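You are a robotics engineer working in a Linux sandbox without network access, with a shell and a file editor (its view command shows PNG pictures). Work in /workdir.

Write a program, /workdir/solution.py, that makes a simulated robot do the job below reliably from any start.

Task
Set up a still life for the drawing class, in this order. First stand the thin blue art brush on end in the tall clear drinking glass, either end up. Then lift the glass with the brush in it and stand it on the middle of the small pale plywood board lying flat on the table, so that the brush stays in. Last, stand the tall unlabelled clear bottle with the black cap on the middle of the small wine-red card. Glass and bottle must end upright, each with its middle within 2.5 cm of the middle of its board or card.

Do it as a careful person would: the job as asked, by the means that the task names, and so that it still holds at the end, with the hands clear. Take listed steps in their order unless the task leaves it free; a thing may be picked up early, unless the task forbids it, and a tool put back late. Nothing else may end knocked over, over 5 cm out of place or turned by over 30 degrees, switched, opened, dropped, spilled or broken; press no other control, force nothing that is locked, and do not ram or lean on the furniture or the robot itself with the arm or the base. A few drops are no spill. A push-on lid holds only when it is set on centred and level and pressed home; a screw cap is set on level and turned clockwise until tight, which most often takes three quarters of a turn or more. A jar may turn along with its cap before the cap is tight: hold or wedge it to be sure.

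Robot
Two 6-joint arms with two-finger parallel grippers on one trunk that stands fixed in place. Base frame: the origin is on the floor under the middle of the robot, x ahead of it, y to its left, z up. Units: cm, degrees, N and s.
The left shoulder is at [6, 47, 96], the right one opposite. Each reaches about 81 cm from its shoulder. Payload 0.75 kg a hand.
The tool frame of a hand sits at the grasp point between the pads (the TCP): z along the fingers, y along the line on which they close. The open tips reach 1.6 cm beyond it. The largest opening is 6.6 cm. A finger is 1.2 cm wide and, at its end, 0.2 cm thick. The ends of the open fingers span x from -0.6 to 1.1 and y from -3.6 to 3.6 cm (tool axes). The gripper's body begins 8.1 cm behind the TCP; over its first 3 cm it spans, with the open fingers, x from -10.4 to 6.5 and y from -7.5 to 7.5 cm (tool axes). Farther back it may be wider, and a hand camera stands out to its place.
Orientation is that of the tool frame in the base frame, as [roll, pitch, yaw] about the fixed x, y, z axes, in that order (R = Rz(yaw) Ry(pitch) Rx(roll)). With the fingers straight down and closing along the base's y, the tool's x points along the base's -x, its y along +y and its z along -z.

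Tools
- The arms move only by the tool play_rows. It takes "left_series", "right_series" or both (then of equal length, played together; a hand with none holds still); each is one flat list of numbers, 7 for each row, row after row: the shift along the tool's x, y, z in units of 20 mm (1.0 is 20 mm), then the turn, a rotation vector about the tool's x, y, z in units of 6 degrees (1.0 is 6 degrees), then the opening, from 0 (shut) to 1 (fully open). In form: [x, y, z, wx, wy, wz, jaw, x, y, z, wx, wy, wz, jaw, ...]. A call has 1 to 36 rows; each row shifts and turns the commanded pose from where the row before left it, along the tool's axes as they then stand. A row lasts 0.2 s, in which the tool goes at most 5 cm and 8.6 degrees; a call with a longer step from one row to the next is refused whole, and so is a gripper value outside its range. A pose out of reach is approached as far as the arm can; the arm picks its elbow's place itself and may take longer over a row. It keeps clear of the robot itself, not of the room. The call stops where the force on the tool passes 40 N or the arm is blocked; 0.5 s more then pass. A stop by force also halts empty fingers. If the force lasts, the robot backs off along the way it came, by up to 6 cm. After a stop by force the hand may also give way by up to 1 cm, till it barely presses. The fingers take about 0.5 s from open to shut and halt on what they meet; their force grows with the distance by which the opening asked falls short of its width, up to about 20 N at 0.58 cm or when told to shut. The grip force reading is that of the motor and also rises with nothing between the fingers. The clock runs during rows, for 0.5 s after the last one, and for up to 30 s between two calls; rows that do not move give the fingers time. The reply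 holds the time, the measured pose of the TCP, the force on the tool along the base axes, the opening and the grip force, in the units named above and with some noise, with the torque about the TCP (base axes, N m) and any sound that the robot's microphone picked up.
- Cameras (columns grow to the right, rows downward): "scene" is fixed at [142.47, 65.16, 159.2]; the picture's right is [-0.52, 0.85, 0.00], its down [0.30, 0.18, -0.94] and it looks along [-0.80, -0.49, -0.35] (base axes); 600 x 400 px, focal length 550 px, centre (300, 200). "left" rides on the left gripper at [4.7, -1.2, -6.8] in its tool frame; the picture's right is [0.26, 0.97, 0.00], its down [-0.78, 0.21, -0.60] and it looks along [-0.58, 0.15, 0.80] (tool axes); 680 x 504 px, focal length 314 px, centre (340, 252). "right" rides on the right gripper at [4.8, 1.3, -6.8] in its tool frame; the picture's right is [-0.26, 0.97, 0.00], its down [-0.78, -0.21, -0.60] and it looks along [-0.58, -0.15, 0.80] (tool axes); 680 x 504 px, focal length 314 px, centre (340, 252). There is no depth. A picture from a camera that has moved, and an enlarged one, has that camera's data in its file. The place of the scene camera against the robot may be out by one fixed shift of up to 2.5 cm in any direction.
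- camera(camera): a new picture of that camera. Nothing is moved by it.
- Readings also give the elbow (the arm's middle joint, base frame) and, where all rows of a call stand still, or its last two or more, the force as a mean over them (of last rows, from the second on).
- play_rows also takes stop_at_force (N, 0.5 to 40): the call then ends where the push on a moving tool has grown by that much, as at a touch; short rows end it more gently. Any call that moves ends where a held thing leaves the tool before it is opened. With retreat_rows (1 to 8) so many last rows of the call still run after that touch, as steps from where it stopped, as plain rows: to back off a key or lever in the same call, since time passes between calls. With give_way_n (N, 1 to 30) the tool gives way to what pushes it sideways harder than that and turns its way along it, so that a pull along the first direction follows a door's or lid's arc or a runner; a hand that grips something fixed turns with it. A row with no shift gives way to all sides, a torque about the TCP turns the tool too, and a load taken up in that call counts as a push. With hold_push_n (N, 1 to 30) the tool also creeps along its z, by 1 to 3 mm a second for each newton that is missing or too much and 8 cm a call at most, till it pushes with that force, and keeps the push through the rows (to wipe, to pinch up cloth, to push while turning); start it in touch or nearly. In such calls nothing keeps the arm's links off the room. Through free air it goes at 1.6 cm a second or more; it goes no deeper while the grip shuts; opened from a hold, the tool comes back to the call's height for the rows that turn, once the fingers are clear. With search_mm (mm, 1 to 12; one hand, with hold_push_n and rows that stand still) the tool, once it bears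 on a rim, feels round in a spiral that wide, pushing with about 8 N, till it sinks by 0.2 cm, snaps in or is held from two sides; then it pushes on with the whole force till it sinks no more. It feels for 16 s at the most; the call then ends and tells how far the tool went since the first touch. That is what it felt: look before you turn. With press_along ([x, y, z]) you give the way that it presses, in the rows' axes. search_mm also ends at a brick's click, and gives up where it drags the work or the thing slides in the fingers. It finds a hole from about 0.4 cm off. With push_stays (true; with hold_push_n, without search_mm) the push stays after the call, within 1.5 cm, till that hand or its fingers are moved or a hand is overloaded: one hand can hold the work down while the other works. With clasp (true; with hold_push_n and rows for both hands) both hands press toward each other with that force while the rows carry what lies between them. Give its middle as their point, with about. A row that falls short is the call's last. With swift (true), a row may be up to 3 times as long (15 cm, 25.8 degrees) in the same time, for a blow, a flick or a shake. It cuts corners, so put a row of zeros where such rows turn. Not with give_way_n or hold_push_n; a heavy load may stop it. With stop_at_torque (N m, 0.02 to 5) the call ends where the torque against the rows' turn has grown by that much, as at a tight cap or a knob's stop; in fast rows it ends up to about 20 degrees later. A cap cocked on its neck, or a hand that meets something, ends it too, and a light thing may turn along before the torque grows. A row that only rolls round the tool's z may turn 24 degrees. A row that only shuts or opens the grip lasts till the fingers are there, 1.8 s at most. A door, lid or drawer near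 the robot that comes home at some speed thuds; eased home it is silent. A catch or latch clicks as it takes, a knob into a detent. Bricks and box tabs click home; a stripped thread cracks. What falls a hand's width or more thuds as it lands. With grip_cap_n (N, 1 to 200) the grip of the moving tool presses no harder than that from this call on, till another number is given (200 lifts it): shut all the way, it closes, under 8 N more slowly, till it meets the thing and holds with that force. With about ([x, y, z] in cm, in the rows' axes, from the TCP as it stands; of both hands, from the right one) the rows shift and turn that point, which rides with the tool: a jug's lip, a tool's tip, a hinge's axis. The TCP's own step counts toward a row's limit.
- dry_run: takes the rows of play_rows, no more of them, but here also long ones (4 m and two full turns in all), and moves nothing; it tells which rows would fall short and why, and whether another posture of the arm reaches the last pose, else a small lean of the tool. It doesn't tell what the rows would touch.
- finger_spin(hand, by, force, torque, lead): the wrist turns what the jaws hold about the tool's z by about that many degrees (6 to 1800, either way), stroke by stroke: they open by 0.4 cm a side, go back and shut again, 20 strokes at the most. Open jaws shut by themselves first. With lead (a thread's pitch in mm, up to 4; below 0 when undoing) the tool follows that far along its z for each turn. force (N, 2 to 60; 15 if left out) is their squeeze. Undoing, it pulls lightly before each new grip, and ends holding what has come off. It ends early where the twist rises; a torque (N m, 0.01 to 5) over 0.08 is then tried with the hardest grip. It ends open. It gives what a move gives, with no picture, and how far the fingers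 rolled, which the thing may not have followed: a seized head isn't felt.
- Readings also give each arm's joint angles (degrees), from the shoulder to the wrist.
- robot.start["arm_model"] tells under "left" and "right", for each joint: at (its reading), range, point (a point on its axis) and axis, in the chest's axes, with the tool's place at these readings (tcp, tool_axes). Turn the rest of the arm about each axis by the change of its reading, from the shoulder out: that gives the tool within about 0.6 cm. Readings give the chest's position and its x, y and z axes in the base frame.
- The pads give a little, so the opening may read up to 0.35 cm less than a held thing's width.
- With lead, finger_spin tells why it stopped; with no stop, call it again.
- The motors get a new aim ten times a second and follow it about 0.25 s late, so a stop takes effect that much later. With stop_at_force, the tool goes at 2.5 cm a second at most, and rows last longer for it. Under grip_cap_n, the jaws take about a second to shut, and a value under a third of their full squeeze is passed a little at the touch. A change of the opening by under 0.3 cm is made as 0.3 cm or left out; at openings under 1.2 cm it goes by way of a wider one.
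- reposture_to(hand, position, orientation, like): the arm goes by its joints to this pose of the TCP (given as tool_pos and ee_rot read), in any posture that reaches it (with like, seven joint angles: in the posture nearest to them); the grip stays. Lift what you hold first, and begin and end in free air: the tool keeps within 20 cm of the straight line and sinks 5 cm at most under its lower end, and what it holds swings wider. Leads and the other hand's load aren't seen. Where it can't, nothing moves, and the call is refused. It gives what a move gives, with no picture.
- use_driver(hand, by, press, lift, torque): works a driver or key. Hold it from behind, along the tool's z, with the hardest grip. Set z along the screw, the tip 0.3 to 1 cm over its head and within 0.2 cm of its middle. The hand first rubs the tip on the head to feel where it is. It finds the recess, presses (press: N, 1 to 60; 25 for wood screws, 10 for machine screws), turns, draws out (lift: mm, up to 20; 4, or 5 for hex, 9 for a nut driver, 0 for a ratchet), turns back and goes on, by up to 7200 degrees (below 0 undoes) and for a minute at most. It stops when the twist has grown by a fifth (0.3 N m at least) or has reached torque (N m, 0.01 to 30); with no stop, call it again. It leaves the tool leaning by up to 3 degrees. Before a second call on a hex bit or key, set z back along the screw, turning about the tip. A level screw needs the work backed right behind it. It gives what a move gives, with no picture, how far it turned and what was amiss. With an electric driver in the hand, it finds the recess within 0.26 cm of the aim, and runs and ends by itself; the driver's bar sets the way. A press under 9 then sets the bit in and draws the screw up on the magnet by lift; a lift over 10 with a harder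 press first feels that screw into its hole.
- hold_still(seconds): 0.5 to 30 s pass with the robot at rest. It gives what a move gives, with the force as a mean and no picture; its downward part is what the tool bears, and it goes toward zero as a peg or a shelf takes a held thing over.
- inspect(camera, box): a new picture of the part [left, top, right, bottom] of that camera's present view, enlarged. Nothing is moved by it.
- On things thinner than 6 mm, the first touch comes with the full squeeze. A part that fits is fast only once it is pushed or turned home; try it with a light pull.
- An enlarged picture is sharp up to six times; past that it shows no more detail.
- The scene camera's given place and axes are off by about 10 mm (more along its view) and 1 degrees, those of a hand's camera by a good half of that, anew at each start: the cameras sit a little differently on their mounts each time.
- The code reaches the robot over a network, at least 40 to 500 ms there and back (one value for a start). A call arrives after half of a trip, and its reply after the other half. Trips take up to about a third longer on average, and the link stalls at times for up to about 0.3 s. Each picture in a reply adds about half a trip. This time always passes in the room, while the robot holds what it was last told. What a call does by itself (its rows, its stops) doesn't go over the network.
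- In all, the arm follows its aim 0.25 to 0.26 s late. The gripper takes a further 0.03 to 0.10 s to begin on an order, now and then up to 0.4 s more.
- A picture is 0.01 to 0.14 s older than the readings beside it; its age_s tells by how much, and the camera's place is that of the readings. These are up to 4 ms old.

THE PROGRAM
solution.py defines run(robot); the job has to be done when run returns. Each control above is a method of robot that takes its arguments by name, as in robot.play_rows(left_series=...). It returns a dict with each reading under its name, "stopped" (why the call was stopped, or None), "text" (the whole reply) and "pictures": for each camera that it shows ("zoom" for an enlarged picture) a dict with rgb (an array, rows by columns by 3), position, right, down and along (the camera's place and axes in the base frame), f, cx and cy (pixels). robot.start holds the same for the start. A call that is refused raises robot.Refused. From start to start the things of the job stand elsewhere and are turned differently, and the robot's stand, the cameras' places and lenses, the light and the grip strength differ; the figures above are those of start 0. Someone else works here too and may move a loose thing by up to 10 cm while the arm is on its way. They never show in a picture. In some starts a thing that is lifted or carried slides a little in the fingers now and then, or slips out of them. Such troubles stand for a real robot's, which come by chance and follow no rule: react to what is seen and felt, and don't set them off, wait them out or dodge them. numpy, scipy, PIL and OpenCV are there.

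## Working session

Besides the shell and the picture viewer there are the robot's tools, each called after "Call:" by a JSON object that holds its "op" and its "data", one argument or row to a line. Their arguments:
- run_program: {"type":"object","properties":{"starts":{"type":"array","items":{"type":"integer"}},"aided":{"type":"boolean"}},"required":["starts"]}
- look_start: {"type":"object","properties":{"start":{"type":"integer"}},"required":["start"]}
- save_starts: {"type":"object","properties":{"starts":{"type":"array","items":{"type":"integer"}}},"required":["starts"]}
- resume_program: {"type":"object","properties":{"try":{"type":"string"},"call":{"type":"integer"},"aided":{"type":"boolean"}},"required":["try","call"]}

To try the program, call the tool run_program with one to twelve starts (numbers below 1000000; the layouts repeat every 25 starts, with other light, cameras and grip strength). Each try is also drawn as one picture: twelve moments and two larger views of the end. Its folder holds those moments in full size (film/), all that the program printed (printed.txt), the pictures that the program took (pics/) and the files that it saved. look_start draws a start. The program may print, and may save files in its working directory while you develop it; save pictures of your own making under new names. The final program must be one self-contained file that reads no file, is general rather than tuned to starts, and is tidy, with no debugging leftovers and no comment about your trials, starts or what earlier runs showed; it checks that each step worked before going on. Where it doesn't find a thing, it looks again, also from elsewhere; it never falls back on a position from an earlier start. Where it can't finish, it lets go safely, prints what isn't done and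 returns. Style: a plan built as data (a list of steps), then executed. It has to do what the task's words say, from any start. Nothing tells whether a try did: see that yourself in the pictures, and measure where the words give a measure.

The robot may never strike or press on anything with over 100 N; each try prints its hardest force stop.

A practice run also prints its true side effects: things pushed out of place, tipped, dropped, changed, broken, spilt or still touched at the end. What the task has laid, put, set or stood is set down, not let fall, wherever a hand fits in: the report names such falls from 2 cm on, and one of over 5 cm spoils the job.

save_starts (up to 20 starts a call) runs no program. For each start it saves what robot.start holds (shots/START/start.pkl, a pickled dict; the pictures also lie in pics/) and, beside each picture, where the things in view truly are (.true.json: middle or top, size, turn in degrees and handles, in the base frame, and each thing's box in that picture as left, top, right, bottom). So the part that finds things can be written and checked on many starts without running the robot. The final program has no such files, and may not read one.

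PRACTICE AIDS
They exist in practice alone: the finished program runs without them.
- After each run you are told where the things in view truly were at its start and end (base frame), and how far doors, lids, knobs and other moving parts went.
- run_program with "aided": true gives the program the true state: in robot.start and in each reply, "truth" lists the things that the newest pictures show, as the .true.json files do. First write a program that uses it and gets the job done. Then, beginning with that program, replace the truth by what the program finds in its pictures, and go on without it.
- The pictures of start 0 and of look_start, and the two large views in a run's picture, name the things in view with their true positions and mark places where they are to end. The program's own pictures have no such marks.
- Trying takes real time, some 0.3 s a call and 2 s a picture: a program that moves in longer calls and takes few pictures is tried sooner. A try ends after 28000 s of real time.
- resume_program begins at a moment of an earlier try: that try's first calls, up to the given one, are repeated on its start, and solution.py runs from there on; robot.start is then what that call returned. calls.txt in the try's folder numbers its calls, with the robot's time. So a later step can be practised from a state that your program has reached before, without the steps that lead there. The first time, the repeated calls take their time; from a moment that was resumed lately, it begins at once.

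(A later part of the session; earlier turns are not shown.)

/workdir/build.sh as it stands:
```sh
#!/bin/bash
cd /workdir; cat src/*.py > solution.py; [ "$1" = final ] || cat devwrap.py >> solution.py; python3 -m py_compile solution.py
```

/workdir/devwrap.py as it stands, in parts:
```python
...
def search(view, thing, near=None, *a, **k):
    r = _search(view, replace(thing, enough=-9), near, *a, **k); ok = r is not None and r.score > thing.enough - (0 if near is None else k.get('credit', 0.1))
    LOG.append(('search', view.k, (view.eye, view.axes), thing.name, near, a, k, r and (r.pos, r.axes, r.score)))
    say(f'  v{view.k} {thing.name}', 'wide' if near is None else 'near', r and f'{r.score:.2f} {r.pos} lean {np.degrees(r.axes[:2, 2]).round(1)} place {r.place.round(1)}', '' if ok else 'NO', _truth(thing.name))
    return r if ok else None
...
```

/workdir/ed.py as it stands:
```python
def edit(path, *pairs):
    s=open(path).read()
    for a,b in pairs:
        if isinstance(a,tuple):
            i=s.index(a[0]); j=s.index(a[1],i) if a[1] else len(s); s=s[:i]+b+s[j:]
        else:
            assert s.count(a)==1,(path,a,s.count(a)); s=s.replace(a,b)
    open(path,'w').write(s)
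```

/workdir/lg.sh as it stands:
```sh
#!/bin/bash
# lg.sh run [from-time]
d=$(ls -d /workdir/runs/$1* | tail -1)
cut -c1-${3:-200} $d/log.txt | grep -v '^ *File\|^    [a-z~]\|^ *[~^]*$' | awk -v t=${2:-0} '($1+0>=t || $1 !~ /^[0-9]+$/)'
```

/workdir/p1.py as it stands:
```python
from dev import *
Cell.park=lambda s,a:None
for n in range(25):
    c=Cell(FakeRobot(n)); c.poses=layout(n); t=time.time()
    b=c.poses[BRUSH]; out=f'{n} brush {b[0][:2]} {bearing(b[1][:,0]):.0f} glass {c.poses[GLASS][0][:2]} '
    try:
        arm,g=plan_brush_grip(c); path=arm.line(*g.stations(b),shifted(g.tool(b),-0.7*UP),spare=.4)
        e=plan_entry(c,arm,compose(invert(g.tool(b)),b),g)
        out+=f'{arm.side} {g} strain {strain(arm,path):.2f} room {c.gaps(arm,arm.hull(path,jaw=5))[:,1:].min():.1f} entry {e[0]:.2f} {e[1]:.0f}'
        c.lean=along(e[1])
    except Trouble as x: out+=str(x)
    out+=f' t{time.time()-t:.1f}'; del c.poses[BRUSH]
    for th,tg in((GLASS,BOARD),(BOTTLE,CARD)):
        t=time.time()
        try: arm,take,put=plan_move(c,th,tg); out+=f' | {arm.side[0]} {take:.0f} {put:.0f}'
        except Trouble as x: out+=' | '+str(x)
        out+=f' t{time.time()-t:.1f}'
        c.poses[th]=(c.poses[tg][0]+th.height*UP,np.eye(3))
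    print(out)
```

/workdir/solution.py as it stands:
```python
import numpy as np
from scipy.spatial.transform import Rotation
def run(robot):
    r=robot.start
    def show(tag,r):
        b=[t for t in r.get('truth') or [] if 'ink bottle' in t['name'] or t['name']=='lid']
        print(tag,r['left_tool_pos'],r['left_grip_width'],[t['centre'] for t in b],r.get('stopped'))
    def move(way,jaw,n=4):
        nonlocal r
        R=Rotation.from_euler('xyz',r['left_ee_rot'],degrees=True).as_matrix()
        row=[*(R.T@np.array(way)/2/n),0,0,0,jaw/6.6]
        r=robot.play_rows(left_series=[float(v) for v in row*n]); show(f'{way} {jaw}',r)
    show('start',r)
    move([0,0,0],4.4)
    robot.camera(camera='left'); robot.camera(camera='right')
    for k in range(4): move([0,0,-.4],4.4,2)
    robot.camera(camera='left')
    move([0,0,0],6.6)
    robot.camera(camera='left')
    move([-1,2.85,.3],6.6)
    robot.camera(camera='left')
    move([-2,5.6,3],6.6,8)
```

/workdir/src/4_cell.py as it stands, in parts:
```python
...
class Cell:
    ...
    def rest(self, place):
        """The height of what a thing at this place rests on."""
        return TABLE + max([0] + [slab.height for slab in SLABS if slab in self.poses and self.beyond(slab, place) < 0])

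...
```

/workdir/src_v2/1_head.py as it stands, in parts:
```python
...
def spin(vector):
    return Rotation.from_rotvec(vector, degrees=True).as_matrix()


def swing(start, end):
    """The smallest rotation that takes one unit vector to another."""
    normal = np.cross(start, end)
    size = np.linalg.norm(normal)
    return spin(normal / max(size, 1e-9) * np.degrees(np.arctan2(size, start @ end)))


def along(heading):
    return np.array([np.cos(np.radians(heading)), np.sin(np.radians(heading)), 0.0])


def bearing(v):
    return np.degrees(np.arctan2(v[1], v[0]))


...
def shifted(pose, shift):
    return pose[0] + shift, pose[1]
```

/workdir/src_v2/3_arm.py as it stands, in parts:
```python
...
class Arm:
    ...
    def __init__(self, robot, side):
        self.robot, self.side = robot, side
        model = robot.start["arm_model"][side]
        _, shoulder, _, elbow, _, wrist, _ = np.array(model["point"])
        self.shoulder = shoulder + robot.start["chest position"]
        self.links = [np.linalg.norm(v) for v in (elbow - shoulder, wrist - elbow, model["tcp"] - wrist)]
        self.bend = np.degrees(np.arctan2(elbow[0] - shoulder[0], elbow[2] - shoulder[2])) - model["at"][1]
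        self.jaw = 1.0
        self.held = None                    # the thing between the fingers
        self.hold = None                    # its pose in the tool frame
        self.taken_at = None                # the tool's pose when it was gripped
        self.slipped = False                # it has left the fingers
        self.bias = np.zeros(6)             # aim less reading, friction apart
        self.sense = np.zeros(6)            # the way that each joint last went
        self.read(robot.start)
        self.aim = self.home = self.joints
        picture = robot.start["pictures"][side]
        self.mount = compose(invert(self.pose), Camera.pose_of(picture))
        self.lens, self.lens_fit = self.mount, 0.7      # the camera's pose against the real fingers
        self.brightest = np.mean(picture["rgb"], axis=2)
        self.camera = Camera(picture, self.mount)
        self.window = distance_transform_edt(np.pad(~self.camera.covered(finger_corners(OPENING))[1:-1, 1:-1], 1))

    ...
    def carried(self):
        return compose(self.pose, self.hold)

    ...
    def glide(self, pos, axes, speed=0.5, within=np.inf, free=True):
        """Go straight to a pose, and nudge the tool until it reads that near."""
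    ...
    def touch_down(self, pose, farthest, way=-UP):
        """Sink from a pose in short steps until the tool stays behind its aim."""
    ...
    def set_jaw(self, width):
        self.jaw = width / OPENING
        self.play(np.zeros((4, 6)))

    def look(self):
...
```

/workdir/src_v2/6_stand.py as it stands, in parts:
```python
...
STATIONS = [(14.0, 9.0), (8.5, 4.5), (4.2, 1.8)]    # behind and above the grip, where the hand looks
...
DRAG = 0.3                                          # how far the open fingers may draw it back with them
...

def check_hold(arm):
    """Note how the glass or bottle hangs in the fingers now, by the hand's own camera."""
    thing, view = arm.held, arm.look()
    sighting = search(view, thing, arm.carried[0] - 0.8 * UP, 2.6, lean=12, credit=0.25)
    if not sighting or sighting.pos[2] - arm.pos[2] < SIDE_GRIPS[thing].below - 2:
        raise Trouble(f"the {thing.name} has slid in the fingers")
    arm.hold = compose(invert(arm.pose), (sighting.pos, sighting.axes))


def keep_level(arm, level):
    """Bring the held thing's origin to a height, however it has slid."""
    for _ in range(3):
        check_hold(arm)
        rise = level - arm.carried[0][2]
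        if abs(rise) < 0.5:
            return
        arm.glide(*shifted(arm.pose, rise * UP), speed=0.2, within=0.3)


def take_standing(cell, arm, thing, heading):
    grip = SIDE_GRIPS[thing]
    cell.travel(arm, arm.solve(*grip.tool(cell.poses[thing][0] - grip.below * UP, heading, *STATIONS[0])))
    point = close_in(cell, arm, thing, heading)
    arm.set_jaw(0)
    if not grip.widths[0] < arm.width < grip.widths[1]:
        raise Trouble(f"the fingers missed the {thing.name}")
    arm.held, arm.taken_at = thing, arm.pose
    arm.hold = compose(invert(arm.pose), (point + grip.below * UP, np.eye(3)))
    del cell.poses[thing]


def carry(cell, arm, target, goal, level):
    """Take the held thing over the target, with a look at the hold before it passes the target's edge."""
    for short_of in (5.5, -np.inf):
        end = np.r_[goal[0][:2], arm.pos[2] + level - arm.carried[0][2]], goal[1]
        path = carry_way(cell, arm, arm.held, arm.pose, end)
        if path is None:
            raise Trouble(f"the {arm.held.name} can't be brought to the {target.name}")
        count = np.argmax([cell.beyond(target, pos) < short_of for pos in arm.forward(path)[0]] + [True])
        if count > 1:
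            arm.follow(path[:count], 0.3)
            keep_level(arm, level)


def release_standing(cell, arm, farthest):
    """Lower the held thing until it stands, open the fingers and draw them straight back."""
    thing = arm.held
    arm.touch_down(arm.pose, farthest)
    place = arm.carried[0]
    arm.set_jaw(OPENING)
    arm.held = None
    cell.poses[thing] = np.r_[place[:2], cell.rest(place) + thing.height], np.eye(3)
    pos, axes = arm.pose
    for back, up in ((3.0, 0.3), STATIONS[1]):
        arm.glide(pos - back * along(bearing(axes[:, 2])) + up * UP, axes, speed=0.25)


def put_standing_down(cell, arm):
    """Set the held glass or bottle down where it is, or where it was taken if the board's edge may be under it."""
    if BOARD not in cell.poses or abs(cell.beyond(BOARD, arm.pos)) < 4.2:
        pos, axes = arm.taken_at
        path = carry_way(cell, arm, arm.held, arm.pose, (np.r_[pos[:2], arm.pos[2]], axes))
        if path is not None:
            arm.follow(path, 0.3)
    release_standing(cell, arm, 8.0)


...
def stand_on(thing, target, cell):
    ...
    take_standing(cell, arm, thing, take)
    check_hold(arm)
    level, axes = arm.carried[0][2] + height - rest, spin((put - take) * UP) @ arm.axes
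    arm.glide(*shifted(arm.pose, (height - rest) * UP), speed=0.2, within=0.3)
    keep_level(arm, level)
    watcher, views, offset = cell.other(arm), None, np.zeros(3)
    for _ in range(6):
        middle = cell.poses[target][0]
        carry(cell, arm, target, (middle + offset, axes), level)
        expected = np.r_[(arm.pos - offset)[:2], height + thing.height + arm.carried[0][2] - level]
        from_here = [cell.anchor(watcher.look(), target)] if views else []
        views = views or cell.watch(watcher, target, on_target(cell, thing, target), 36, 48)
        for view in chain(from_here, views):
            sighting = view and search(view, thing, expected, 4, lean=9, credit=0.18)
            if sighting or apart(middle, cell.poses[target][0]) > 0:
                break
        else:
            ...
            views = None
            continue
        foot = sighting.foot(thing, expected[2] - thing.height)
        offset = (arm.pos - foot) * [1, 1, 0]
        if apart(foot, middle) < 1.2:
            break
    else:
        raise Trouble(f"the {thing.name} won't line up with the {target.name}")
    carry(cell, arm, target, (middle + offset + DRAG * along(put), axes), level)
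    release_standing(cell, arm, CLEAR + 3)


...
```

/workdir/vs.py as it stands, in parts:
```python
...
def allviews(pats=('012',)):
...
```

```bash
cd /workdir && python3 - <<'EOF'
from ed import edit
edit('src/3_arm.py',
("        self.taken_at = None                # the tool's pose when it was gripped\n",
 "        self.taken_at = None                # the tool's pose that has it back where it was taken\n        self.plumb = None                   # the true vertical in the tool frame, while it is carried upright\n"))
edit('src/6_stand.py',
(("def keep_level(arm, level):","def take_standing"),
'''def steady(arm, level):
    """Bring the held thing upright and its origin to a height, however it has slid."""
    for _ in range(3):
        check_hold(arm)
        rise, axis, righting = level - arm.carried[0][2], arm.hold[1][:, 2], np.eye(3)
        if axis @ arm.plumb < np.cos(np.radians(3.5)):
            righting, arm.plumb = swing(axis, arm.plumb), axis
            arm.taken_at = arm.taken_at[0], arm.taken_at[1] @ righting
        elif abs(rise) < 0.5:
            return
        arm.glide(arm.pos + rise * UP, arm.axes @ righting, speed=0.2, within=0.3)


'''),
("""    del cell.poses[thing]


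def carry(cell, arm, target, goal, level):
""","""    del cell.poses[thing]
    check_hold(arm)
    arm.plumb = arm.hold[1][:, 2]


def carry(cell, arm, target, place, swivel, level):
"""),
("end = np.r_[goal[0][:2], arm.pos[2] + level - arm.carried[0][2]], goal[1]","end = np.r_[place[:2], arm.pos[2] + level - arm.carried[0][2]], spin(swivel * UP) @ arm.taken_at[1]"),
("            keep_level(arm, level)\n\n\ndef release","            steady(arm, level)\n\n\ndef release"),
(("def release_standing(cell, arm, farthest):","def put_standing_down"),
'''def release_standing(cell, arm, farthest):
    """Lower the held thing until it stands, and draw the fingers back low enough not to catch on a collar."""
    thing = arm.held
    arm.touch_down(arm.pose, farthest)
    place, touched, back = arm.carried[0], arm.pose, -along(bearing(arm.axes[:, 2]))
    arm.set_jaw(min(arm.width + 2, OPENING))
    arm.held = None
    cell.poses[thing] = np.r_[place[:2], cell.rest(place) + thing.height], np.eye(3)
    for sink in (1.2, 2.4):
        arm.glide(*shifted(touched, -sink * UP), speed=0.2, free=False)
        if arm.jaw < 1:
            arm.set_jaw(OPENING)
        arm.glide(*shifted(touched, 4 * back - sink * UP), speed=0.25)
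        sighting = search(arm.look(), thing, place + 1.5 * back, 3.5)
        if not sighting or (sighting.pos - place) @ back < 2.5:
            break
    arm.glide(*shifted(touched, STATIONS[1][0] * back + STATIONS[1][1] * UP), speed=0.25)


'''),
("""    check_hold(arm)
    level, axes = arm.carried[0][2] + height - rest, spin((put - take) * UP) @ arm.axes
""","""    level = arm.carried[0][2] + height - rest
"""),
("    keep_level(arm, level)\n    watcher","    steady(arm, level)\n    watcher"),
("carry(cell, arm, target, (middle + offset, axes), level)","carry(cell, arm, target, middle + offset, put - take, level)"),
("carry(cell, arm, target, (middle + offset + DRAG * along(put), axes), level)","carry(cell, arm, target, middle + offset + DRAG * along(put), put - take, level)"),
)
EOF
grep -n "keep_level" src/*.py devwrap.py; cat > q6.py <<'EOF'
# in-hand lean relative to that at the grip, as seen by the holder
from vs import *
for d in sorted(glob.glob('runs/01[7-9]*')+glob.glob('runs/020*')):
    R=[r for r in allviews([os.path.basename(d)]) if r['run']==os.path.basename(d)]; ref={}; out={}
    for r in R:
        if not r['state']: continue
        side,arms,_=r['state']; (p,A),h,*_=arms[side]
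        if h in('glass','bottle'):
            for s in r['searches']:
                if s[3]==h and s[7]:
                    ax=A.T@s[7][1][:,2]; ref.setdefault(h,ax); out.setdefault(h,[]).append(np.degrees(np.arccos(min(1,ax@ref[h]))))
    print(os.path.basename(d),{k:np.round(v[1:],1).tolist() for k,v in out.items()})
EOF
OMP_NUM_THREADS=1 python3 q6.py
```

```text
017_start10 {}
018_start1 {'glass': [0.5, 0.3, 0.8, 0.8, 0.3, 1.0, 0.7, 0.7, 0.6, 0.5], 'bottle': [0.9, 1.5, 2.3, 2.3]}
018_start14 {'glass': [0.6, 1.0, 0.8, 1.1], 'bottle': [0.1, 0.0, 0.3, 0.2, 0.2]}
018_start2 {'glass': [0.2, 0.5, 0.3], 'bottle': [0.1, 0.2, 0.2]}
018_start9 {'glass': [0.3, 1.2, 1.1, 1.4, 0.6, 0.8, 0.8, 0.6, 0.6], 'bottle': [0.8, 1.0, 1.1, 0.9, 0.9, 0.9, 0.9]}
019_start14 {'glass': [0.9, 0.8, 0.6, 0.6, 0.7, 0.6], 'bottle': [0.1, 0.1, 0.2, 0.1, 0.2, 0.1]}
019_start15 {'glass': [0.7, 1.7, 1.7], 'bottle': [0.5, 0.6, 0.9, 4.9, 1.0, 0.9]}
019_start16 {'glass': [1.4, 0.9, 0.2, 0.4, 0.5, 0.3, 0.4], 'bottle': [0.1, 0.1, 0.1, 0.1]}
019_start17 {'glass': [0.0, 0.2, 0.3, 0.4, 0.4, 0.4, 0.1], 'bottle': [1.7, 1.8, 1.5, 1.6, 1.5]}
019_start18 {'glass': [0.7, 0.4, 0.8, 0.8, 1.3, 1.2], 'bottle': [0.2, 0.2, 0.2, 0.1]}
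019_start19 {'glass': [0.3, 0.2, 0.2, 0.3, 0.2, 0.1], 'bottle': [3.3, 3.5, 3.5]}
019_start20 {'glass': [0.3, 0.2, 0.4, 0.4, 0.3, 0.4], 'bottle': [1.7, 1.9, 1.8, 1.7]}
019_start21 {'glass': [0.4, 0.4, 0.2], 'bottle': [0.3, 0.2, 0.3, 0.2, 0.5, 0.6, 0.5, 0.6, 0.5]}
020_start22 {'glass': [0.3, 0.2, 0.1, 0.4, 0.4], 'bottle': [0.1, 0.3, 0.5, 0.5]}
020_start23 {'glass': [0.1, 0.1, 0.1, 0.2, 0.0, 0.3, 0.3, 0.3], 'bottle': [0.2, 0.7, 0.6, 0.5]}
020_start24 {'glass': [1.4, 1.4, 1.3, 1.4, 1.2, 1.1, 1.0, 1.3], 'bottle': [0.1, 8.3, 8.3, 8.1, 8.1]}
020_start40 {'glass': [0.2, 0.4, 0.3, 0.1], 'bottle': [1.0, 0.9, 1.3, 1.1, 1.6]}
020_start41 {'glass': [0.5, 0.3, 0.3, 0.3, 0.3, 0.3], 'bottle': [2.1, 2.0, 1.6, 1.6, 1.7]}
020_start42 {'glass': [0.5, 0.5, 0.9, 0.9, 1.0, 0.8, 1.2], 'bottle': [0.1, 0.1, 0.2, 0.1, 0.2]}
020_start43 {}
020_start44 {'glass': [0.1, 0.5, 0.3, 0.3, 0.1, 0.2], 'bottle': [1.8, 2.0, 1.8]}
020_start45 {'glass': [0.4, 0.5, 0.7, 0.6, 0.5], 'bottle': [0.8, 1.2, 0.3, 0.8]}
020_start46 {'glass': [0.3, 0.2, 0.6, 0.3, 0.6, 0.7, 0.9], 'bottle': [0.3, 0.2, 0.2, 0.3]}
020_start47 {'glass': [0.2, 0.3, 0.3, 0.6, 0.6], 'bottle': [0.1, 0.1, 0.1, 4.0]}
020_start48 {'glass': [0.3, 0.3, 0.4, 0.6, 0.4, 0.4], 'bottle': [0.1, 0.1, 1.6, 0.3, 0.3, 0.4, 0.2]}
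```

```bash
cd /workdir && ./build.sh && grep -c . solution.py
```

```text
1266
```

Call:
{"op": "run_program", "data": {
  "starts": [24,43,49,50,51,52],
  "aided": true
}}

```text
start 24: the program ran to its end; ended at 351 s after 170 calls; force stops 0; side effects: none; picture: runs/022_start24/film.png
truly, at the start (base frame, cm): art brush middle [59.9, -37.5, 90.5], turned -131.0 degrees; tall glass middle [43.2, -38.0, 97.5], turned -26.0 degrees; rough plywood blank middle [55.0, -7.6, 90.9], turned -173.0 degrees; drawing ink bottle middle [48.9, 18.2, 101.4], turned -60.0 degrees; book cover board middle [47.0, 7.9, 90.1], turned -90.0 degrees; lid middle [48.9, 18.2, 112.3], turned -60.0 degrees
truly, at the end (base frame, cm): art brush middle [53.8, -6.1, 104.2], turned -67.0 degrees; tall glass middle [54.4, -8.0, 99.3], turned 20.0 degrees; rough plywood blank middle [55.0, -7.6, 90.9], turned -173.0 degrees; drawing ink bottle middle [47.1, 7.2, 101.7], turned -62.0 degrees; book cover board middle [47.0, 7.9, 90.1], turned -90.0 degrees; lid middle [47.1, 7.2, 112.6], turned -62.0 degrees
truly, parts that move: lino brayer roller turns from 0 (shut) to 360 (open) degrees: -4 at the start, -4 to -4 on the way, -4 at the end; wide brayer roller turns from 0 (shut) to 360 (open) degrees: -1.5 at the start, -1.5 to -1.5 on the way, -1.5 at the end
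Trouble: the brush isn't where it was.
Done.
OFF glass 0.7 bottle 0.7

start 43: the program ran to its end; ended at 356 s after 151 calls; force stops 0; side effects: none; picture: runs/022_start43/film.png
truly, at the start (base frame, cm): art brush middle [59.8, -13.9, 90.5], turned -83.0 degrees; tall glass middle [50.7, -12.7, 97.5], turned 30.0 degrees; rough plywood blank middle [57.2, 6.1, 90.9], turned -2.0 degrees; drawing ink bottle middle [58.1, 41.7, 101.4], turned -13.0 degrees; book cover board middle [45.9, 35.4, 90.1], turned 144.0 degrees; lid middle [58.1, 41.7, 112.3], turned -13.0 degrees
truly, at the end (base frame, cm): art brush middle [57.9, 6.9, 103.8], turned 64.0 degrees; tall glass middle [57.4, 5.8, 99.3], turned 39.0 degrees; rough plywood blank middle [57.2, 6.1, 90.9], turned -2.0 degrees; drawing ink bottle middle [45.9, 35.0, 101.7], turned -17.0 degrees; book cover board middle [45.9, 35.4, 90.1], turned 144.0 degrees; lid middle [45.9, 35.0, 112.6], turned -17.0 degrees
truly, parts that move: lino brayer roller turns from 0 (shut) to 360 (open) degrees: -4 at the start, -4 to -4 on the way, -4 at the end; wide brayer roller turns from 0 (shut) to 360 (open) degrees: -1.5 at the start, -1.5 to -1.5 on the way, -1.5 at the end; soap spray bottle trigger turns from 0 (shut) to 20 (open) degrees: -0 at the start, -0 to -0 on the way, -0 at the end
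Done.
OFF glass 0.4 bottle 0.4

start 49: the program ran to its end; ended at 309 s after 142 calls; force stops 0; side effects: none; picture: runs/022_start49/film.png
truly, at the start (base frame, cm): art brush middle [59.9, -37.5, 90.5], turned -131.0 degrees; tall glass middle [43.2, -38.0, 97.5], turned -26.0 degrees; rough plywood blank middle [55.0, -7.6, 90.9], turned -173.0 degrees; drawing ink bottle middle [48.9, 18.2, 101.4], turned -60.0 degrees; book cover board middle [47.0, 7.9, 90.1], turned -90.0 degrees; lid middle [48.9, 18.2, 112.3], turned -60.0 degrees
truly, at the end (base frame, cm): art brush middle [55.6, -7.0, 103.8], turned 85.0 degrees; tall glass middle [55.4, -8.2, 99.3], turned 5.0 degrees; rough plywood blank middle [55.0, -7.6, 90.9], turned -173.0 degrees; drawing ink bottle middle [47.2, 7.6, 101.7], turned -62.0 degrees; book cover board middle [47.0, 7.9, 90.1], turned -90.0 degrees; lid middle [47.2, 7.6, 112.6], turned -62.0 degrees
truly, parts that move: lino brayer roller turns from 0 (shut) to 360 (open) degrees: -4 at the start, -4 to -4 on the way, -4 at the end; wide brayer roller turns from 0 (shut) to 360 (open) degrees: -1.5 at the start, -1.5 to -1.5 on the way, -1.5 at the end
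Done.
OFF glass 0.7 bottle 0.4

start 50: the program ran to its end; ended at 251 s after 79 calls; force stops 0; side effects: brush jar art brush3 was dragged, not carried; picture: runs/022_start50/film.png
truly, at the start (base frame, cm): art brush middle [61.5, -28.0, 90.5], turned 131.0 degrees; tall glass middle [45.2, -28.2, 97.5], turned -54.0 degrees; rough plywood blank middle [55.5, -5.3, 90.9], turned 3.0 degrees; drawing ink bottle middle [61.5, 12.9, 101.4], turned -41.0 degrees; book cover board middle [45.7, 14.1, 90.1], turned -173.0 degrees
truly, at the end (base frame, cm): art brush middle [51.7, -27.5, 90.5], turned 140.0 degrees; tall glass middle [45.2, -28.2, 97.5], turned -54.0 degrees; rough plywood blank middle [55.5, -5.3, 90.9], turned 3.0 degrees; drawing ink bottle middle [61.5, 12.9, 101.4], turned -41.0 degrees; book cover board middle [45.7, 14.1, 90.1], turned -173.0 degrees
truly, parts that move: lino brayer roller turns from 0 (shut) to 360 (open) degrees: -4 at the start, -4 to -4 on the way, -4 at the end; wide brayer roller turns from 0 (shut) to 360 (open) degrees: -1.5 at the start, -1.5 to -1.5 on the way, -1.5 at the end
Trouble: the brush isn't where it was.
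Trouble: found no steady way to the brush.
Trouble: found no steady way to the brush.
Trouble: found no steady way to the brush.
Trouble: found no steady way to the brush.
Not done: stand the brush in the glass; stand the glass on the board; stand the bottle on the card.
OFF glass 25.1 bottle 15.8

start 51: the program ran to its end; ended at 407 s after 191 calls; force stops 0; side effects: none; picture: runs/022_start51/film.png
truly, at the start (base frame, cm): art brush middle [60.5, -25.5, 90.5], turned -154.0 degrees; tall glass middle [44.5, -21.1, 97.5], turned 18.0 degrees; rough plywood blank middle [54.8, 0.5, 90.9], turned -9.0 degrees; drawing ink bottle middle [67.5, 33.1, 101.4], turned 115.0 degrees; book cover board middle [44.8, 22.9, 90.1], turned -2.0 degrees; lid middle [67.5, 33.1, 112.3], turned 115.0 degrees
truly, at the end (base frame, cm): art brush middle [54.1, 1.4, 103.8], turned 139.0 degrees; tall glass middle [55.0, 0.5, 99.3], turned 58.0 degrees; rough plywood blank middle [54.8, 0.5, 90.9], turned -9.0 degrees; drawing ink bottle middle [45.2, 22.8, 101.7], turned 103.0 degrees; book cover board middle [44.8, 22.9, 90.1], turned -2.0 degrees; lid middle [45.2, 22.8, 112.6], turned 103.0 degrees
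truly, parts that move: lino brayer roller turns from 0 (shut) to 360 (open) degrees: -4 at the start, -4 to -4 on the way, -4 at the end; wide brayer roller turns from 0 (shut) to 360 (open) degrees: -1.5 at the start, -1.5 to -1.5 on the way, -1.5 at the end; soap spray bottle trigger turns from 0 (shut) to 20 (open) degrees: -0 at the start, -0 to -0 on the way, -0 at the end
Done.
OFF glass 0.2 bottle 0.4

start 52: the program ran to its end; ended at 353 s after 157 calls; force stops 0; side effects: none; picture: runs/022_start52/film.png
truly, at the start (base frame, cm): art brush middle [60.7, -25.2, 90.5], turned -144.0 degrees; tall glass middle [43.6, -31.9, 97.5], turned 156.0 degrees; rough plywood blank middle [48.1, -3.9, 90.9], turned -18.0 degrees; drawing ink bottle middle [71.4, 13.3, 101.4], turned 67.0 degrees; book cover board middle [45.8, 12.5, 90.1], turned -72.0 degrees
truly, at the end (base frame, cm): art brush middle [49.6, -2.7, 104.2], turned 67.0 degrees; tall glass middle [48.3, -3.9, 99.3], turned 174.0 degrees; rough plywood blank middle [48.1, -3.9, 90.9], turned -18.0 degrees; drawing ink bottle middle [46.2, 12.6, 101.7], turned 67.0 degrees; book cover board middle [45.8, 12.5, 90.1], turned -72.0 degrees; lid middle [46.2, 12.6, 112.6], turned 67.0 degrees
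truly, parts that move: lino brayer roller turns from 0 (shut) to 360 (open) degrees: -4 at the start, -4 to -4 on the way, -4 at the end; soap spray bottle trigger turns from 0 (shut) to 20 (open) degrees: -0 at the start, -0 to -0 on the way, -0 at the end; wide brayer roller turns from 0 (shut) to 360 (open) degrees: -1.5 at the start, -1.5 to -1.5 on the way, -1.5 at the end
Trouble: the brush isn't where it was.
Done.
OFF glass 0.2 bottle 0.4
```

```bash
cd /workdir && ./lg.sh 022_start50 0 190 | head -90
```

```text
    0 DO stand the brush in the glass
    6     r to [ 47.31 -52.15 125.9 ] off [ 0.33 -0.37 -0.38]   
    6   v0 board wide 0.75 [53.44 -1.95 90.36] lean [-0.6  1.8] place [53.  -0.6 92.1]  true [55.5 -5.3 90.9]
    6   v0 card wide 0.88 [42.54 20.1  90.62] lean [ 1.7 -0.5] place [43.8 19.8 89.9]  true [45.7 14.1 90.1]
    6   v0 glass wide 0.57 [ 43.83 -27.28 106.02] lean [ 1.5 -1.2] place [ 44.5 -27.9 105.3] NO true [ 45.2 -28.2  97.5]
    6   v0 bottle wide 0.29 [ 39.27 -47.55 113.68] lean [10.  -0.9] place [ 42.7 -47.8 112.5] NO true [ 61.5  12.9 101.4]
    6   v0 brush wide 0.93 [ 61.13 -27.92  90.36] lean [-0.   0.1] place [ 61.1 -27.8  90.4]  true [ 61.5 -28.   90.5]
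   22     l to [ 52.98  50.13 125.99] off [ 0.46  0.35 -0.5 ]   
   22   v1 glass wide 0.26 [ 42.3  -19.37 105.2 ] lean [0.  0.1] place [ 42.3 -19.3 105. ] NO true [ 45.2 -28.2  97.5]
   22   v1 bottle wide 0.72 [ 62.86  12.99 109.36] lean [-1.3 -3. ] place [ 62.4  11.9 111.4]  true [ 61.5  12.9 101.4]
   29     r to [ 55.56 -22.18 126.6 ] off [ 0.06  0.13 -0.32]   brush[ 61.5 -28.   90.5]
   29   v2 glass wide 0.26 [ 63.37  31.89 102.84] lean [0.3 2. ] place [ 63.5  32.9 104.9] NO true [ 45.2 -28.2  97.5]
   34     l to [ 48.29  19.43 130.66] off [ 0.04 -0.13 -0.31]   
   34   v3 glass wide 0.66 [ 47.71 -25.96 103.68] lean [-1.8 -1.5] place [ 46.7 -26.8 105. ]  true [ 45.2 -28.2  97.5]
   42     r to [ 38.02  -1.92 109.8 ] off [-0.28  0.02 -0.57]   
   42   v4 board near 0.85 [55.66 -6.86 91.17] lean [1.7 0.8] place [56.3 -6.5 91.9]  true [55.5 -5.3 90.9]
   45     l to [ 45.07  35.95 108.3 ] off [-0.12  0.09  0.15]   
   45   v5 card near 0.97 [45.59 14.6  87.31] lean [-1.8 -4.5] place [44.7 12.4 89.3]  true [45.7 14.1 90.1]
   49     r to [ 36.86 -20.7  118.77] off [-0.26  0.2  -0.05]   
   49   v6 glass near 0.85 [ 44.72 -29.12 104.99] lean [2.4 1.1] place [ 45.5 -28.8 105.3]  true [ 45.2 -28.2  97.5]
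   52     l to [ 56.85  28.78 117.25] off [ 0.05  0.02 -0.17]   
   52   v7 bottle near 0.79 [ 61.5   12.45 110.22] lean [-3.3 -3.5] place [ 60.8  11.7 111.3]  true [ 61.5  12.9 101.4]
   55     r to [ 47.25 -16.35 108.32] off [ 0.13 -0.33 -0.09]   
   55   v8 brush near 0.99 [ 63.48 -32.32  89.38] lean [ 1.1 -1.3] place [ 63.9 -32.8  90.3]  true [ 61.5 -28.   90.5]
   62     l to [ 29.99  47.08 115.73] off [-0.25 -0.02  0.23]   
   62 brush grip right BrushGrip(end=1, length=16.6, tilt=-5, roll=-16)
   69     r to [ 63.03 -38.   104.14] off [ 0.18  0.03 -0.05]   brush[ 61.5 -28.   90.5]
   69   v9 brush near 1.00 [ 63.   -30.45  90.66] lean [ 0.1 -0.4] place [ 63.  -30.6  90.6]  true [ 61.5 -28.   90.5]
   72     r to [ 62.58 -32.84  96.96] off [-0.09 -0.08 -0.09]   brush[ 61.5 -28.   90.5]
   72   v10 settle brush 0.92 [ 63.06 -30.37  90.47] yaw 128.2 lean [ 0.  -0.3] true [ 61.5 -28.   90.5]
   74 right jaw 2.6 -> 2.59 [ 62.53 -32.93  96.57] brush[ 61.5 -28.   90.5]
   76     r to [ 63.54 -32.43  93.61] off [0.08 0.18 0.06]   
   76   v11 settle brush 0.00 [ 63.06 -30.37  90.47] yaw 128.2 lean [ 0.  -0.3] true [ 51.7 -27.5  90.5]
   76 TROUBLE the brush isn't where it was
   78     r to [ 62.59 -32.71  97.52] off [-0.   -0.09 -0.49]   
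   80     r to [ 61.33 -33.28 102.88] off [-0.01 -0.05 -0.05]   
   82     r to [ 61.32 -33.33 106.83] off [-0.12 -0.04  0.48]   
   84 right jaw 6.6 -> 6.6 [ 61.22 -33.4  107.36] 
   84 CHECK stand the brush in the glass
   87     r to [ 44.01 -47.7  115.43] off [-0.02 -0.05  0.15]   
   87   v12 glass near 0.68 [ 44.88 -28.53 105.19] lean [ 3.1 -0.1] place [ 45.7 -28.6 105.3]  true [ 45.2 -28.2  97.5]
   91     r to [ 30.46 -39.47 116.44] off [-0.4   0.21  0.4 ]   
   91   v13 glass near 0.59 [ 44.5  -28.43 104.27] lean [ 2. -1.] place [ 45.  -28.7 104.8]  true [ 45.2 -28.2  97.5]
   91   v[13, 12] brush -0.01 ends [[47.8, -26.5, 91.5], [42.6, -33.1, 112.3]] true [ 51.7 -27.5  90.5]
   98     r to [ 29.42 -20.96 117.14] off [-0.16  0.3  -0.41]   
   98   v14 glass near 0.81 [ 45.23 -29.46 105.41] lean [ 0.5 -0. ] place [ 45.4 -29.5 105.6]  true [ 45.2 -28.2  97.5]
   98   v[14, 12] brush 0.00 ends [[48.5, -30.8, 114.2], [48.3, -27.6, 91.9]] true [ 51.7 -27.5  90.5]
   98   v[14, 13] brush 0.01 ends [[49.0, -30.0, 113.3], [46.6, -26.8, 91.1]] true [ 51.7 -27.5  90.5]
   98   -> False
   98 DO stand the brush in the glass
  102     r to [ 25.31 -31.81 138.02] off [-0.44 -0.54  0.37]   
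  102   v15 brush wide 0.71 [ 53.46 -31.77  90.51] lean [-0.1  0.2] place [ 53.3 -31.6  90.4]  true [ 51.7 -27.5  90.5]
  110     r to [ 40.24 -39.86 109.35] off [ 0.71 -0.73  0.24]   
  110   v16 brush near 0.94 [ 53.6  -28.61  89.15] lean [1.5 1.1] place [ 54.2 -28.1  90. ]  true [ 51.7 -27.5  90.5]
  110 brush grip right BrushGrip(end=-1, length=17.8, tilt=35, roll=-8)
  117     r to [ 40.91 -13.99 100.61] off [ 0.05  0.05 -0.27]   
  117   v17 brush near 0.99 [ 55.03 -32.26  90.  ] lean [ 0.6 -0.5] place [ 55.2 -32.4  90.5]  true [ 51.7 -27.5  90.5]
  117 brush grip right BrushGrip(end=1, length=20.0, tilt=5, roll=-16)
  129     r to [ 59.71 -41.37 103.76] off [ 0.44 -0.3   0.51]   
  129   v18 brush near 0.83 [ 52.59 -27.91  90.08] lean [-0.4  0.6] place [ 52.4 -27.7  90.3]  true [ 51.7 -27.5  90.5]
  129 brush grip right BrushGrip(end=-1, length=17.8, tilt=25, roll=-8)
  139     r to [ 40.51 -14.88 102.16] off [-0.2  -0.06 -0.47]   
  139   v19 brush near 1.00 [ 54.83 -32.04  89.92] lean [ 0.6 -0.7] place [ 55.  -32.2  90.4]  true [ 51.7 -27.5  90.5]
  139 TROUBLE found no steady way to the brush
  142     r to [ 39.35 -13.41 105.26] off [ 0.02  0.01 -0.18]   
  144     r to [ 38.82 -12.47 107.88] off [ 0.02 -0.07  0.1 ]   
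  144 CHECK stand the brush in the glass
  144   -> False
  144 DO stand the brush in the glass
  144 brush grip right BrushGrip(end=1, length=20.0, tilt=15, roll=-24)
  152     r to [ 60.35 -43.89 102.36] off [-0.01 -0.13  0.01]   
  152   v20 brush near 0.63 [ 51.98 -27.09  90.08] lean [-0.4  0.5] place [ 51.9 -26.9  90.4]  true [ 51.7 -27.5  90.5]
  152 brush grip right BrushGrip(end=-1, length=17.8, tilt=35, roll=-8)
  164     r to [ 38.41 -12.93 100.61] off [-0.11  0.03  0.1 ]   
  164   v21 brush near 0.98 [ 55.31 -32.59  89.99] lean [ 0.6 -0.5] place [ 55.5 -32.7  90.5]  true [ 51.7 -27.5  90.5]
  164 brush grip right BrushGrip(end=1, length=20.0, tilt=5, roll=-16)
  173     r to [ 59.99 -41.7  103.76] off [ 0.12 -0.16  0.4 ]   
  173   v22 brush near 0.82 [ 52.69 -28.    90.12] lean [-0.4  0.5] place [ 52.6 -27.8  90.4]  true [ 51.7 -27.5  90.5]
  173 TROUBLE found no steady way to the brush
  176     r to [ 59.68 -42.96 107.94] off [0.12 0.02 0.02]   
  176 CHECK stand the brush in the glass
  176   -> False
  176 DO stand the brush in the glass
  176 brush grip right BrushGrip(end=-1, length=17.8, tilt=25, roll=-8)
  186     r to [ 40.61 -15.01 102.16] off [-0.09  0.01 -0.2 ]   
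  186   v23 brush near 1.00 [ 54.89 -32.08  89.84] lean [ 0.6 -0.6] place [ 55.1 -32.3  90.3]  true [ 51.7 -27.5  90.5]
  186 brush grip right BrushGrip(end=1, length=20.0, tilt=15, roll=-24)
  197     r to [ 60.43 -43.9  102.36] off [ 0.1  -0.19  0.33]   
  197   v24 brush near 0.65 [ 52.71 -28.15  90.53] lean [ 0.1 -0.1] place [ 52.7 -28.2  90.5]  true [ 51.7 -27.5  90.5]
  197 brush grip right BrushGrip(end=-1, length=17.8, tilt=25, roll=-8)
```

```bash
cd /workdir && ./lg.sh 022_start24 280 190 | grep -v touch | head -60; grep -n "brush jar" -r runs/*/printed.txt runs/*/*.txt 2>/dev/null | head; ls runs/022_start50
```

```text
  281     l to [ 48.35  18.29 111.57] off [ 0.04 -0.05 -0.65]  w3.01 f30.1 bottle[ 48.7  18.2 102.9]
  283     l to [ 48.35  18.29 111.57] off [-0.02 -0.13 -0.05]  w3.01 f30.4 bottle[ 48.8  18.  103.5]
  283   v44 bottle near 0.50 [ 48.52  17.64 114.1 ] lean [-0.1  0.4] place [ 48.5  17.7 114. ]  true [ 48.8  18.  103.5]
  286     l to [ 47.64   7.69 111.56] off [0.01 0.08 0.14]  w3.01 f29.9 bottle[ 48.2   7.7 103.7]
  286   v45 bottle near 0.46 [ 47.85   7.24 114.23] lean [-0.3  0. ] place [ 47.8   7.2 114.2]  true [ 48.2   7.7 103.7]
  296     r to [ 30.85  -2.8  120.73] off [-0.31  0.25 -0.52]   
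  296   v46 card near 0.79 [48.48  7.59 90.4 ] lean [-1.5  1.8] place [47.6  8.7 90.3]  true [47.   7.9 90.1]
  296   v46 bottle near 0.61 [ 47.19   7.19 115.6 ] lean [-3.  -0.1] place [ 46.6   7.2 114.5]  true [ 48.2   7.6 103.7]
  298     l to [ 46.21   7.71 111.57] off [ 0.15  0.03 -0.56]  w2.99 f30.3 bottle[ 46.9   7.7 103. ]
  298   v47 bottle near 0.45 [ 46.58   7.25 113.59] lean [-0.  -0.1] place [ 46.6   7.2 113.6]  true [ 46.9   7.7 103. ]
  300     l to [ 46.4    7.73 111.56] off [-0.01 -0.08 -0.13]  w2.99 f30.4 bottle[ 46.9   7.6 103.4]
  300   v48 bottle near 0.46 [ 46.56   7.12 113.99] lean [ 0.2 -0.5] place [ 46.6   7.1 114. ]  true [ 46.9   7.6 103.4]
  300   v49 card near 0.89 [48.36  7.55 90.45] lean [-1.8  1.6] place [47.2  8.6 90.2]  true [47.   7.9 90.1]
  300   v49 bottle near 0.64 [ 46.16   7.14 115.27] lean [-2.  -0.2] place [ 45.8   7.1 114.5]  true [ 46.8   7.6 103.5]
  304     l to [ 46.52   7.39 111.57] off [0.12 0.03 0.66]  w2.99 f30.4 bottle[ 47.2   7.3 104.3]
  304   v50 bottle near 0.48 [ 46.82   6.96 114.81] lean [-0.6  0.7] place [ 46.8   7.  114.7]  true [ 47.2   7.2 104.3]
  306     l to [ 46.67   7.41 111.55] off [-0.13 -0.01  0.08]  w2.99 f30.0 bottle[ 47.1   7.2 103.6]
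  306   v51 bottle near 0.45 [ 46.69   6.91 114.18] lean [-0.4  0.5] place [ 46.7   6.9 114.1]  true [ 47.1   7.2 103.6]
  317 left jaw 4.99 -> 5.0 [ 46.49   7.41 109.69] bottle[ 47.1   7.2 101.7]
  321 left jaw 6.6 -> 6.6 [ 46.3    7.4  108.88] bottle[ 47.1   7.2 101.7]
  323     l to [ 45.19  11.2  108.5 ] off [ 0.07  0.13 -0.09]   bottle[ 47.1   7.2 101.7]
  323   v52 bottle near 0.71 [ 46.71   6.65 112.08] lean [-0.4 -0.8] place [ 46.7   6.6 112.2]  true [ 47.1   7.2 101.7]
  327     l to [ 43.72  15.46 114.2 ] off [-0.29  0.02  0.03]   bottle[ 47.1   7.2 101.7]
  327 CHECK stand the brush in the glass
  328     r to [ 37.62 -13.35 118.88] off [ 0.02  0.14 -0.03]   
  328   v53 glass near 0.68 [ 54.24  -7.87 107.69] lean [-2.   2.7] place [ 53.6  -7.  107.4]  true [54.4 -8.  99.3]
  335     r to [ 48.01 -25.51 117.24] off [ 0.23 -0.32  0.07]   
  335   v54 glass near 0.75 [ 54.09  -8.82 106.49] lean [-0.9  1.2] place [ 53.8  -8.5 106.8]  true [54.4 -8.  99.3]
  335   v[54, 53] brush 0.74 ends [[53.2, -3.8, 115.2], [55.0, -8.3, 93.2]] true [ 53.8  -6.1 104.2]
  335   -> True
  335 CHECK stand the glass on the board
  338     r to [ 46.78 -21.66 117.69] off [ 0.16  0.02 -0.04]   
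  338   v55 board near 0.80 [55.58 -8.05 91.  ] lean [-1.1  2.2] place [55.  -6.9 91.5]  true [55.  -7.6 90.9]
  338   v55 glass near 0.76 [ 54.45  -8.27 107.36] lean [ 0.1 -0.6] place [ 54.5  -8.4 107.2]  true [54.4 -8.  99.3]
  338   -> True
  338 CHECK stand the bottle on the card
  341     l to [ 42.14  25.31 119.43] off [-0.17  0.18  0.46]   
  341   v56 card near 0.83 [46.75  8.02 89.16] lean [ 0.5 -1.8] place [47.1  6.9 89.9]  true [47.   7.9 90.1]
  341   v56 bottle near 0.78 [ 47.56   7.36 112.94] lean [-0.8  0.9] place [ 47.4   7.6 112.5]  true [ 47.1   7.2 101.7]
  341   -> True
  346     r to [ 30.01 -47.02 115.76] off [-0.38 -0.23  0.18]   
  351     l to [ 30.01  47.06 115.73] off [-0.11  0.    0.22]   
calls.txt
film
film.png
log.pkl
log.txt
pics
printed.txt
solution.py
```

```bash
cd /workdir && OMP_NUM_THREADS=1 python3 p1.py | cut -c1-200; grep -n "carry_height\|plan_move\|def carry\|carry(" src/*.py devwrap.py
```

```text
0 brush [ 63.4  -30.19] 131 glass [ 45.2 -28.2] right BrushGrip(end=1, length=16.6, tilt=-5, roll=-16) strain 0.79 room 3.6 entry 0.02 58 t0.7 | r -2 5 t0.1 | l -67 -68 t0.1
1 brush [ 63.11 -24.23] -154 glass [ 44.5 -21.1] right BrushGrip(end=-1, length=16.0, tilt=5, roll=8) strain 0.33 room 3.1 entry 0.02 66 t0.4 | r 69 72 t0.1 | l -48 -60 t0.1
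2 brush [ 63.05 -23.5 ] -144 glass [ 43.6 -31.9] right BrushGrip(end=-1, length=16.0, tilt=5, roll=8) strain 0.60 room 3.2 entry 0.10 62 t0.5 | r -6 11 t0.1 | l -6 -6 t0.0
3 brush [ 63.91 -32.95] -150 glass [ 45.2 -25.3] right BrushGrip(end=-1, length=16.0, tilt=15, roll=0) strain 0.00 room 5.3 entry 0.02 61 t0.5 | r 1 12 t0.1 | l -51 -69 t0.1
4 brush [ 62.25 -32.42] 53 glass [ 55.5 -14.7] right BrushGrip(end=1, length=16.6, tilt=15, roll=0) strain 0.05 room 11.4 entry 0.35 57 t0.4 | r 68 69 t0.0 | l -49 -51 t0.1
5 brush [ 68.13 -28.45] 129 glass [ 52.7 -10.8] right BrushGrip(end=-1, length=16.0, tilt=5, roll=16) strain 0.86 room 4.0 entry 0.02 70 t0.4 | r 66 64 t0.0 | l -51 -57 t0.1
6 brush [ 61.78 -22.68] -133 glass [ 46.  -25.1] right BrushGrip(end=-1, length=17.8, tilt=25, roll=16) strain 0.00 room 2.5 entry 0.02 61 t0.5 | r 1 9 t0.1 | l -61 -68 t0.1
7 brush [ 57.62 -37.45] -7 glass [ 48.7 -19.4] right BrushGrip(end=1, length=16.6, tilt=15, roll=0) strain 0.00 room 6.2 entry 0.02 65 t0.4 | r 5 8 t0.1 | l -8 -5 t0.1
8 brush [ 63.95 -36.87] 73 glass [ 54.9 -26.7] right BrushGrip(end=1, length=16.6, tilt=25, roll=-8) strain 0.00 room 5.4 entry 0.09 47 t0.5 | r 58 62 t0.1 | l -52 -62 t0.1
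9 brush [ 53.23 -43.23] 115 glass [ 47.5 -22. ] right BrushGrip(end=-1, length=16.0, tilt=-5, roll=0) strain 0.00 room 5.3 entry 0.02 63 t0.9 | r 3 6 t0.1 | l 3 -2 t0.1
10 brush [ 47.64 -20.54] 32 glass [42.6 -5.2] right BrushGrip(end=1, length=16.6, tilt=15, roll=0) strain 0.00 room 6.7 entry 0.02 81 t0.3 | l -20 -13 t0.1 | l -43 -48 t0.1
11 brush [ 55.57 -30.41] -20 glass [ 49.9 -11.7] right BrushGrip(end=1, length=16.6, tilt=15, roll=0) strain 0.00 room 5.2 entry 0.06 63 t0.5 | r 74 78 t0.1 | l 7 5 t0.1
12 brush [ 61.55 -40.3 ] 89 glass [ 51.8 -29.8] right BrushGrip(end=1, length=16.6, tilt=15, roll=-8) strain 0.53 room 4.6 entry 0.02 53 t0.8 | r -7 0 t0.1 | l -64 -64 t0.1
13 brush [ 61.09 -24.11] -142 glass [59.  -7.5] right BrushGrip(end=-1, length=16.0, tilt=5, roll=0) strain 0.03 room 10.5 entry 0.84 61 t0.2 | l -32 -14 t0.0 | l 14 11 t0.1
14 brush [ 59.39 -35.44] 21 glass [ 60.3 -24.4] right BrushGrip(end=1, length=16.6, tilt=15, roll=8) strain 0.00 room 4.4 entry 0.31 47 t0.3 | r -5 4 t0.1 | l 3 -0 t0.1
15 brush [ 55.41 -23.89] 59 glass [55.6 -5.3] right BrushGrip(end=1, length=16.6, tilt=5, roll=0) strain 0.20 room 8.1 entry 0.70 64 t0.3 | l -26 -8 t0.0 | l 19 11 t0.1
16 brush [ 56.95 -44.98] 97 glass [ 46.3 -26.8] right BrushGrip(end=1, length=16.6, tilt=5, roll=-8) strain 0.04 room 9.7 entry 0.02 59 t0.9 | r -1 5 t0.1 | l -61 -70 t0.1
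17 brush [ 55.5  -20.23] -82 glass [ 43.3 -22.7] right BrushGrip(end=-1, length=17.8, tilt=15, roll=-8) strain 0.01 room 4.9 entry 0.02 65 t0.9 | r 68 68 t0.1 | l 9 10 t0.1
18 brush [ 59.45 -11.02] -83 glass [ 50.7 -12.7] right BrushGrip(end=-1, length=17.8, tilt=25, roll=-8) strain 0.79 room 2.8 entry 0.89 62 t0.5 | r 66 67 t0.1 | l -41 -44 t0.1
19 brush [ 65.54 -44.46] 132 glass [ 44.5 -35.4] right BrushGrip(end=-1, length=17.8, tilt=5, roll=0) strain 0.75 room 4.0 entry 0.02 49 t0.7 | r 52 64 t0.1 | l -68 -75 t0.1
20 brush [ 63.33 -26.65] -129 glass [ 44.7 -23.2] right BrushGrip(end=-1, length=16.0, tilt=15, roll=0) strain 0.00 room 6.0 entry 0.02 64 t0.6 | r 4 4 t0.1 | l -67 -69 t0.1
21 brush [ 66.28 -38.5 ] 174 glass [ 49.2 -25.1] right BrushGrip(end=-1, length=16.0, tilt=5, roll=8) strain 0.00 room 5.8 entry 0.02 59 t0.4 | r 62 71 t0.1 | l -64 -71 t0.1
22 brush [ 63.76 -37.36] 152 glass [ 56.6 -16.5] right BrushGrip(end=-1, length=16.0, tilt=15, roll=0) strain 0.00 room 4.5 entry 0.26 55 t0.4 | r 66 65 t0.0 | l -48 -55 t0.1
23 brush [ 45.82 -33.12] 27 glass [ 58.1 -18.2] right BrushGrip(end=1, length=16.6, tilt=5, roll=0) strain 0.00 room 8.6 entry 0.06 53 t0.4 | r 1 7 t0.1 | l -50 -62 t0.1
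24 brush [ 61.8  -35.31] -131 glass [ 43.2 -38. ] right BrushGrip(end=-1, length=16.0, tilt=15, roll=8) strain 0.00 room 3.0 entry 0.10 54 t0.7 | r 49 67 t0.1 | l -6 -9 t0.1
src/6_stand.py:21:def carry_height(cell, thing, target):
src/6_stand.py:39:def carry_way(cell, arm, thing, start, end, spare=0.0):
src/6_stand.py:57:def plan_move(cell, thing, target):
src/6_stand.py:61:    height = carry_height(cell, thing, target) + thing.height - grip.below
src/6_stand.py:146:def carry(cell, arm, target, place, swivel, level):
src/6_stand.py:197:    arm, take, put = plan_move(cell, thing, target)
src/6_stand.py:198:    rest, height = cell.poses[thing][0][2] - thing.height, carry_height(cell, thing, target)
src/6_stand.py:206:        carry(cell, arm, target, middle + offset, put - take, level)
src/6_stand.py:225:    carry(cell, arm, target, middle + offset + DRAG * along(put), put - take, level)
devwrap.py:46:_wrap(globals(), 'plan_move', lambda r, c, t, g: say('move', t.name, r[0].side, round(r[1]), round(r[2])))
```

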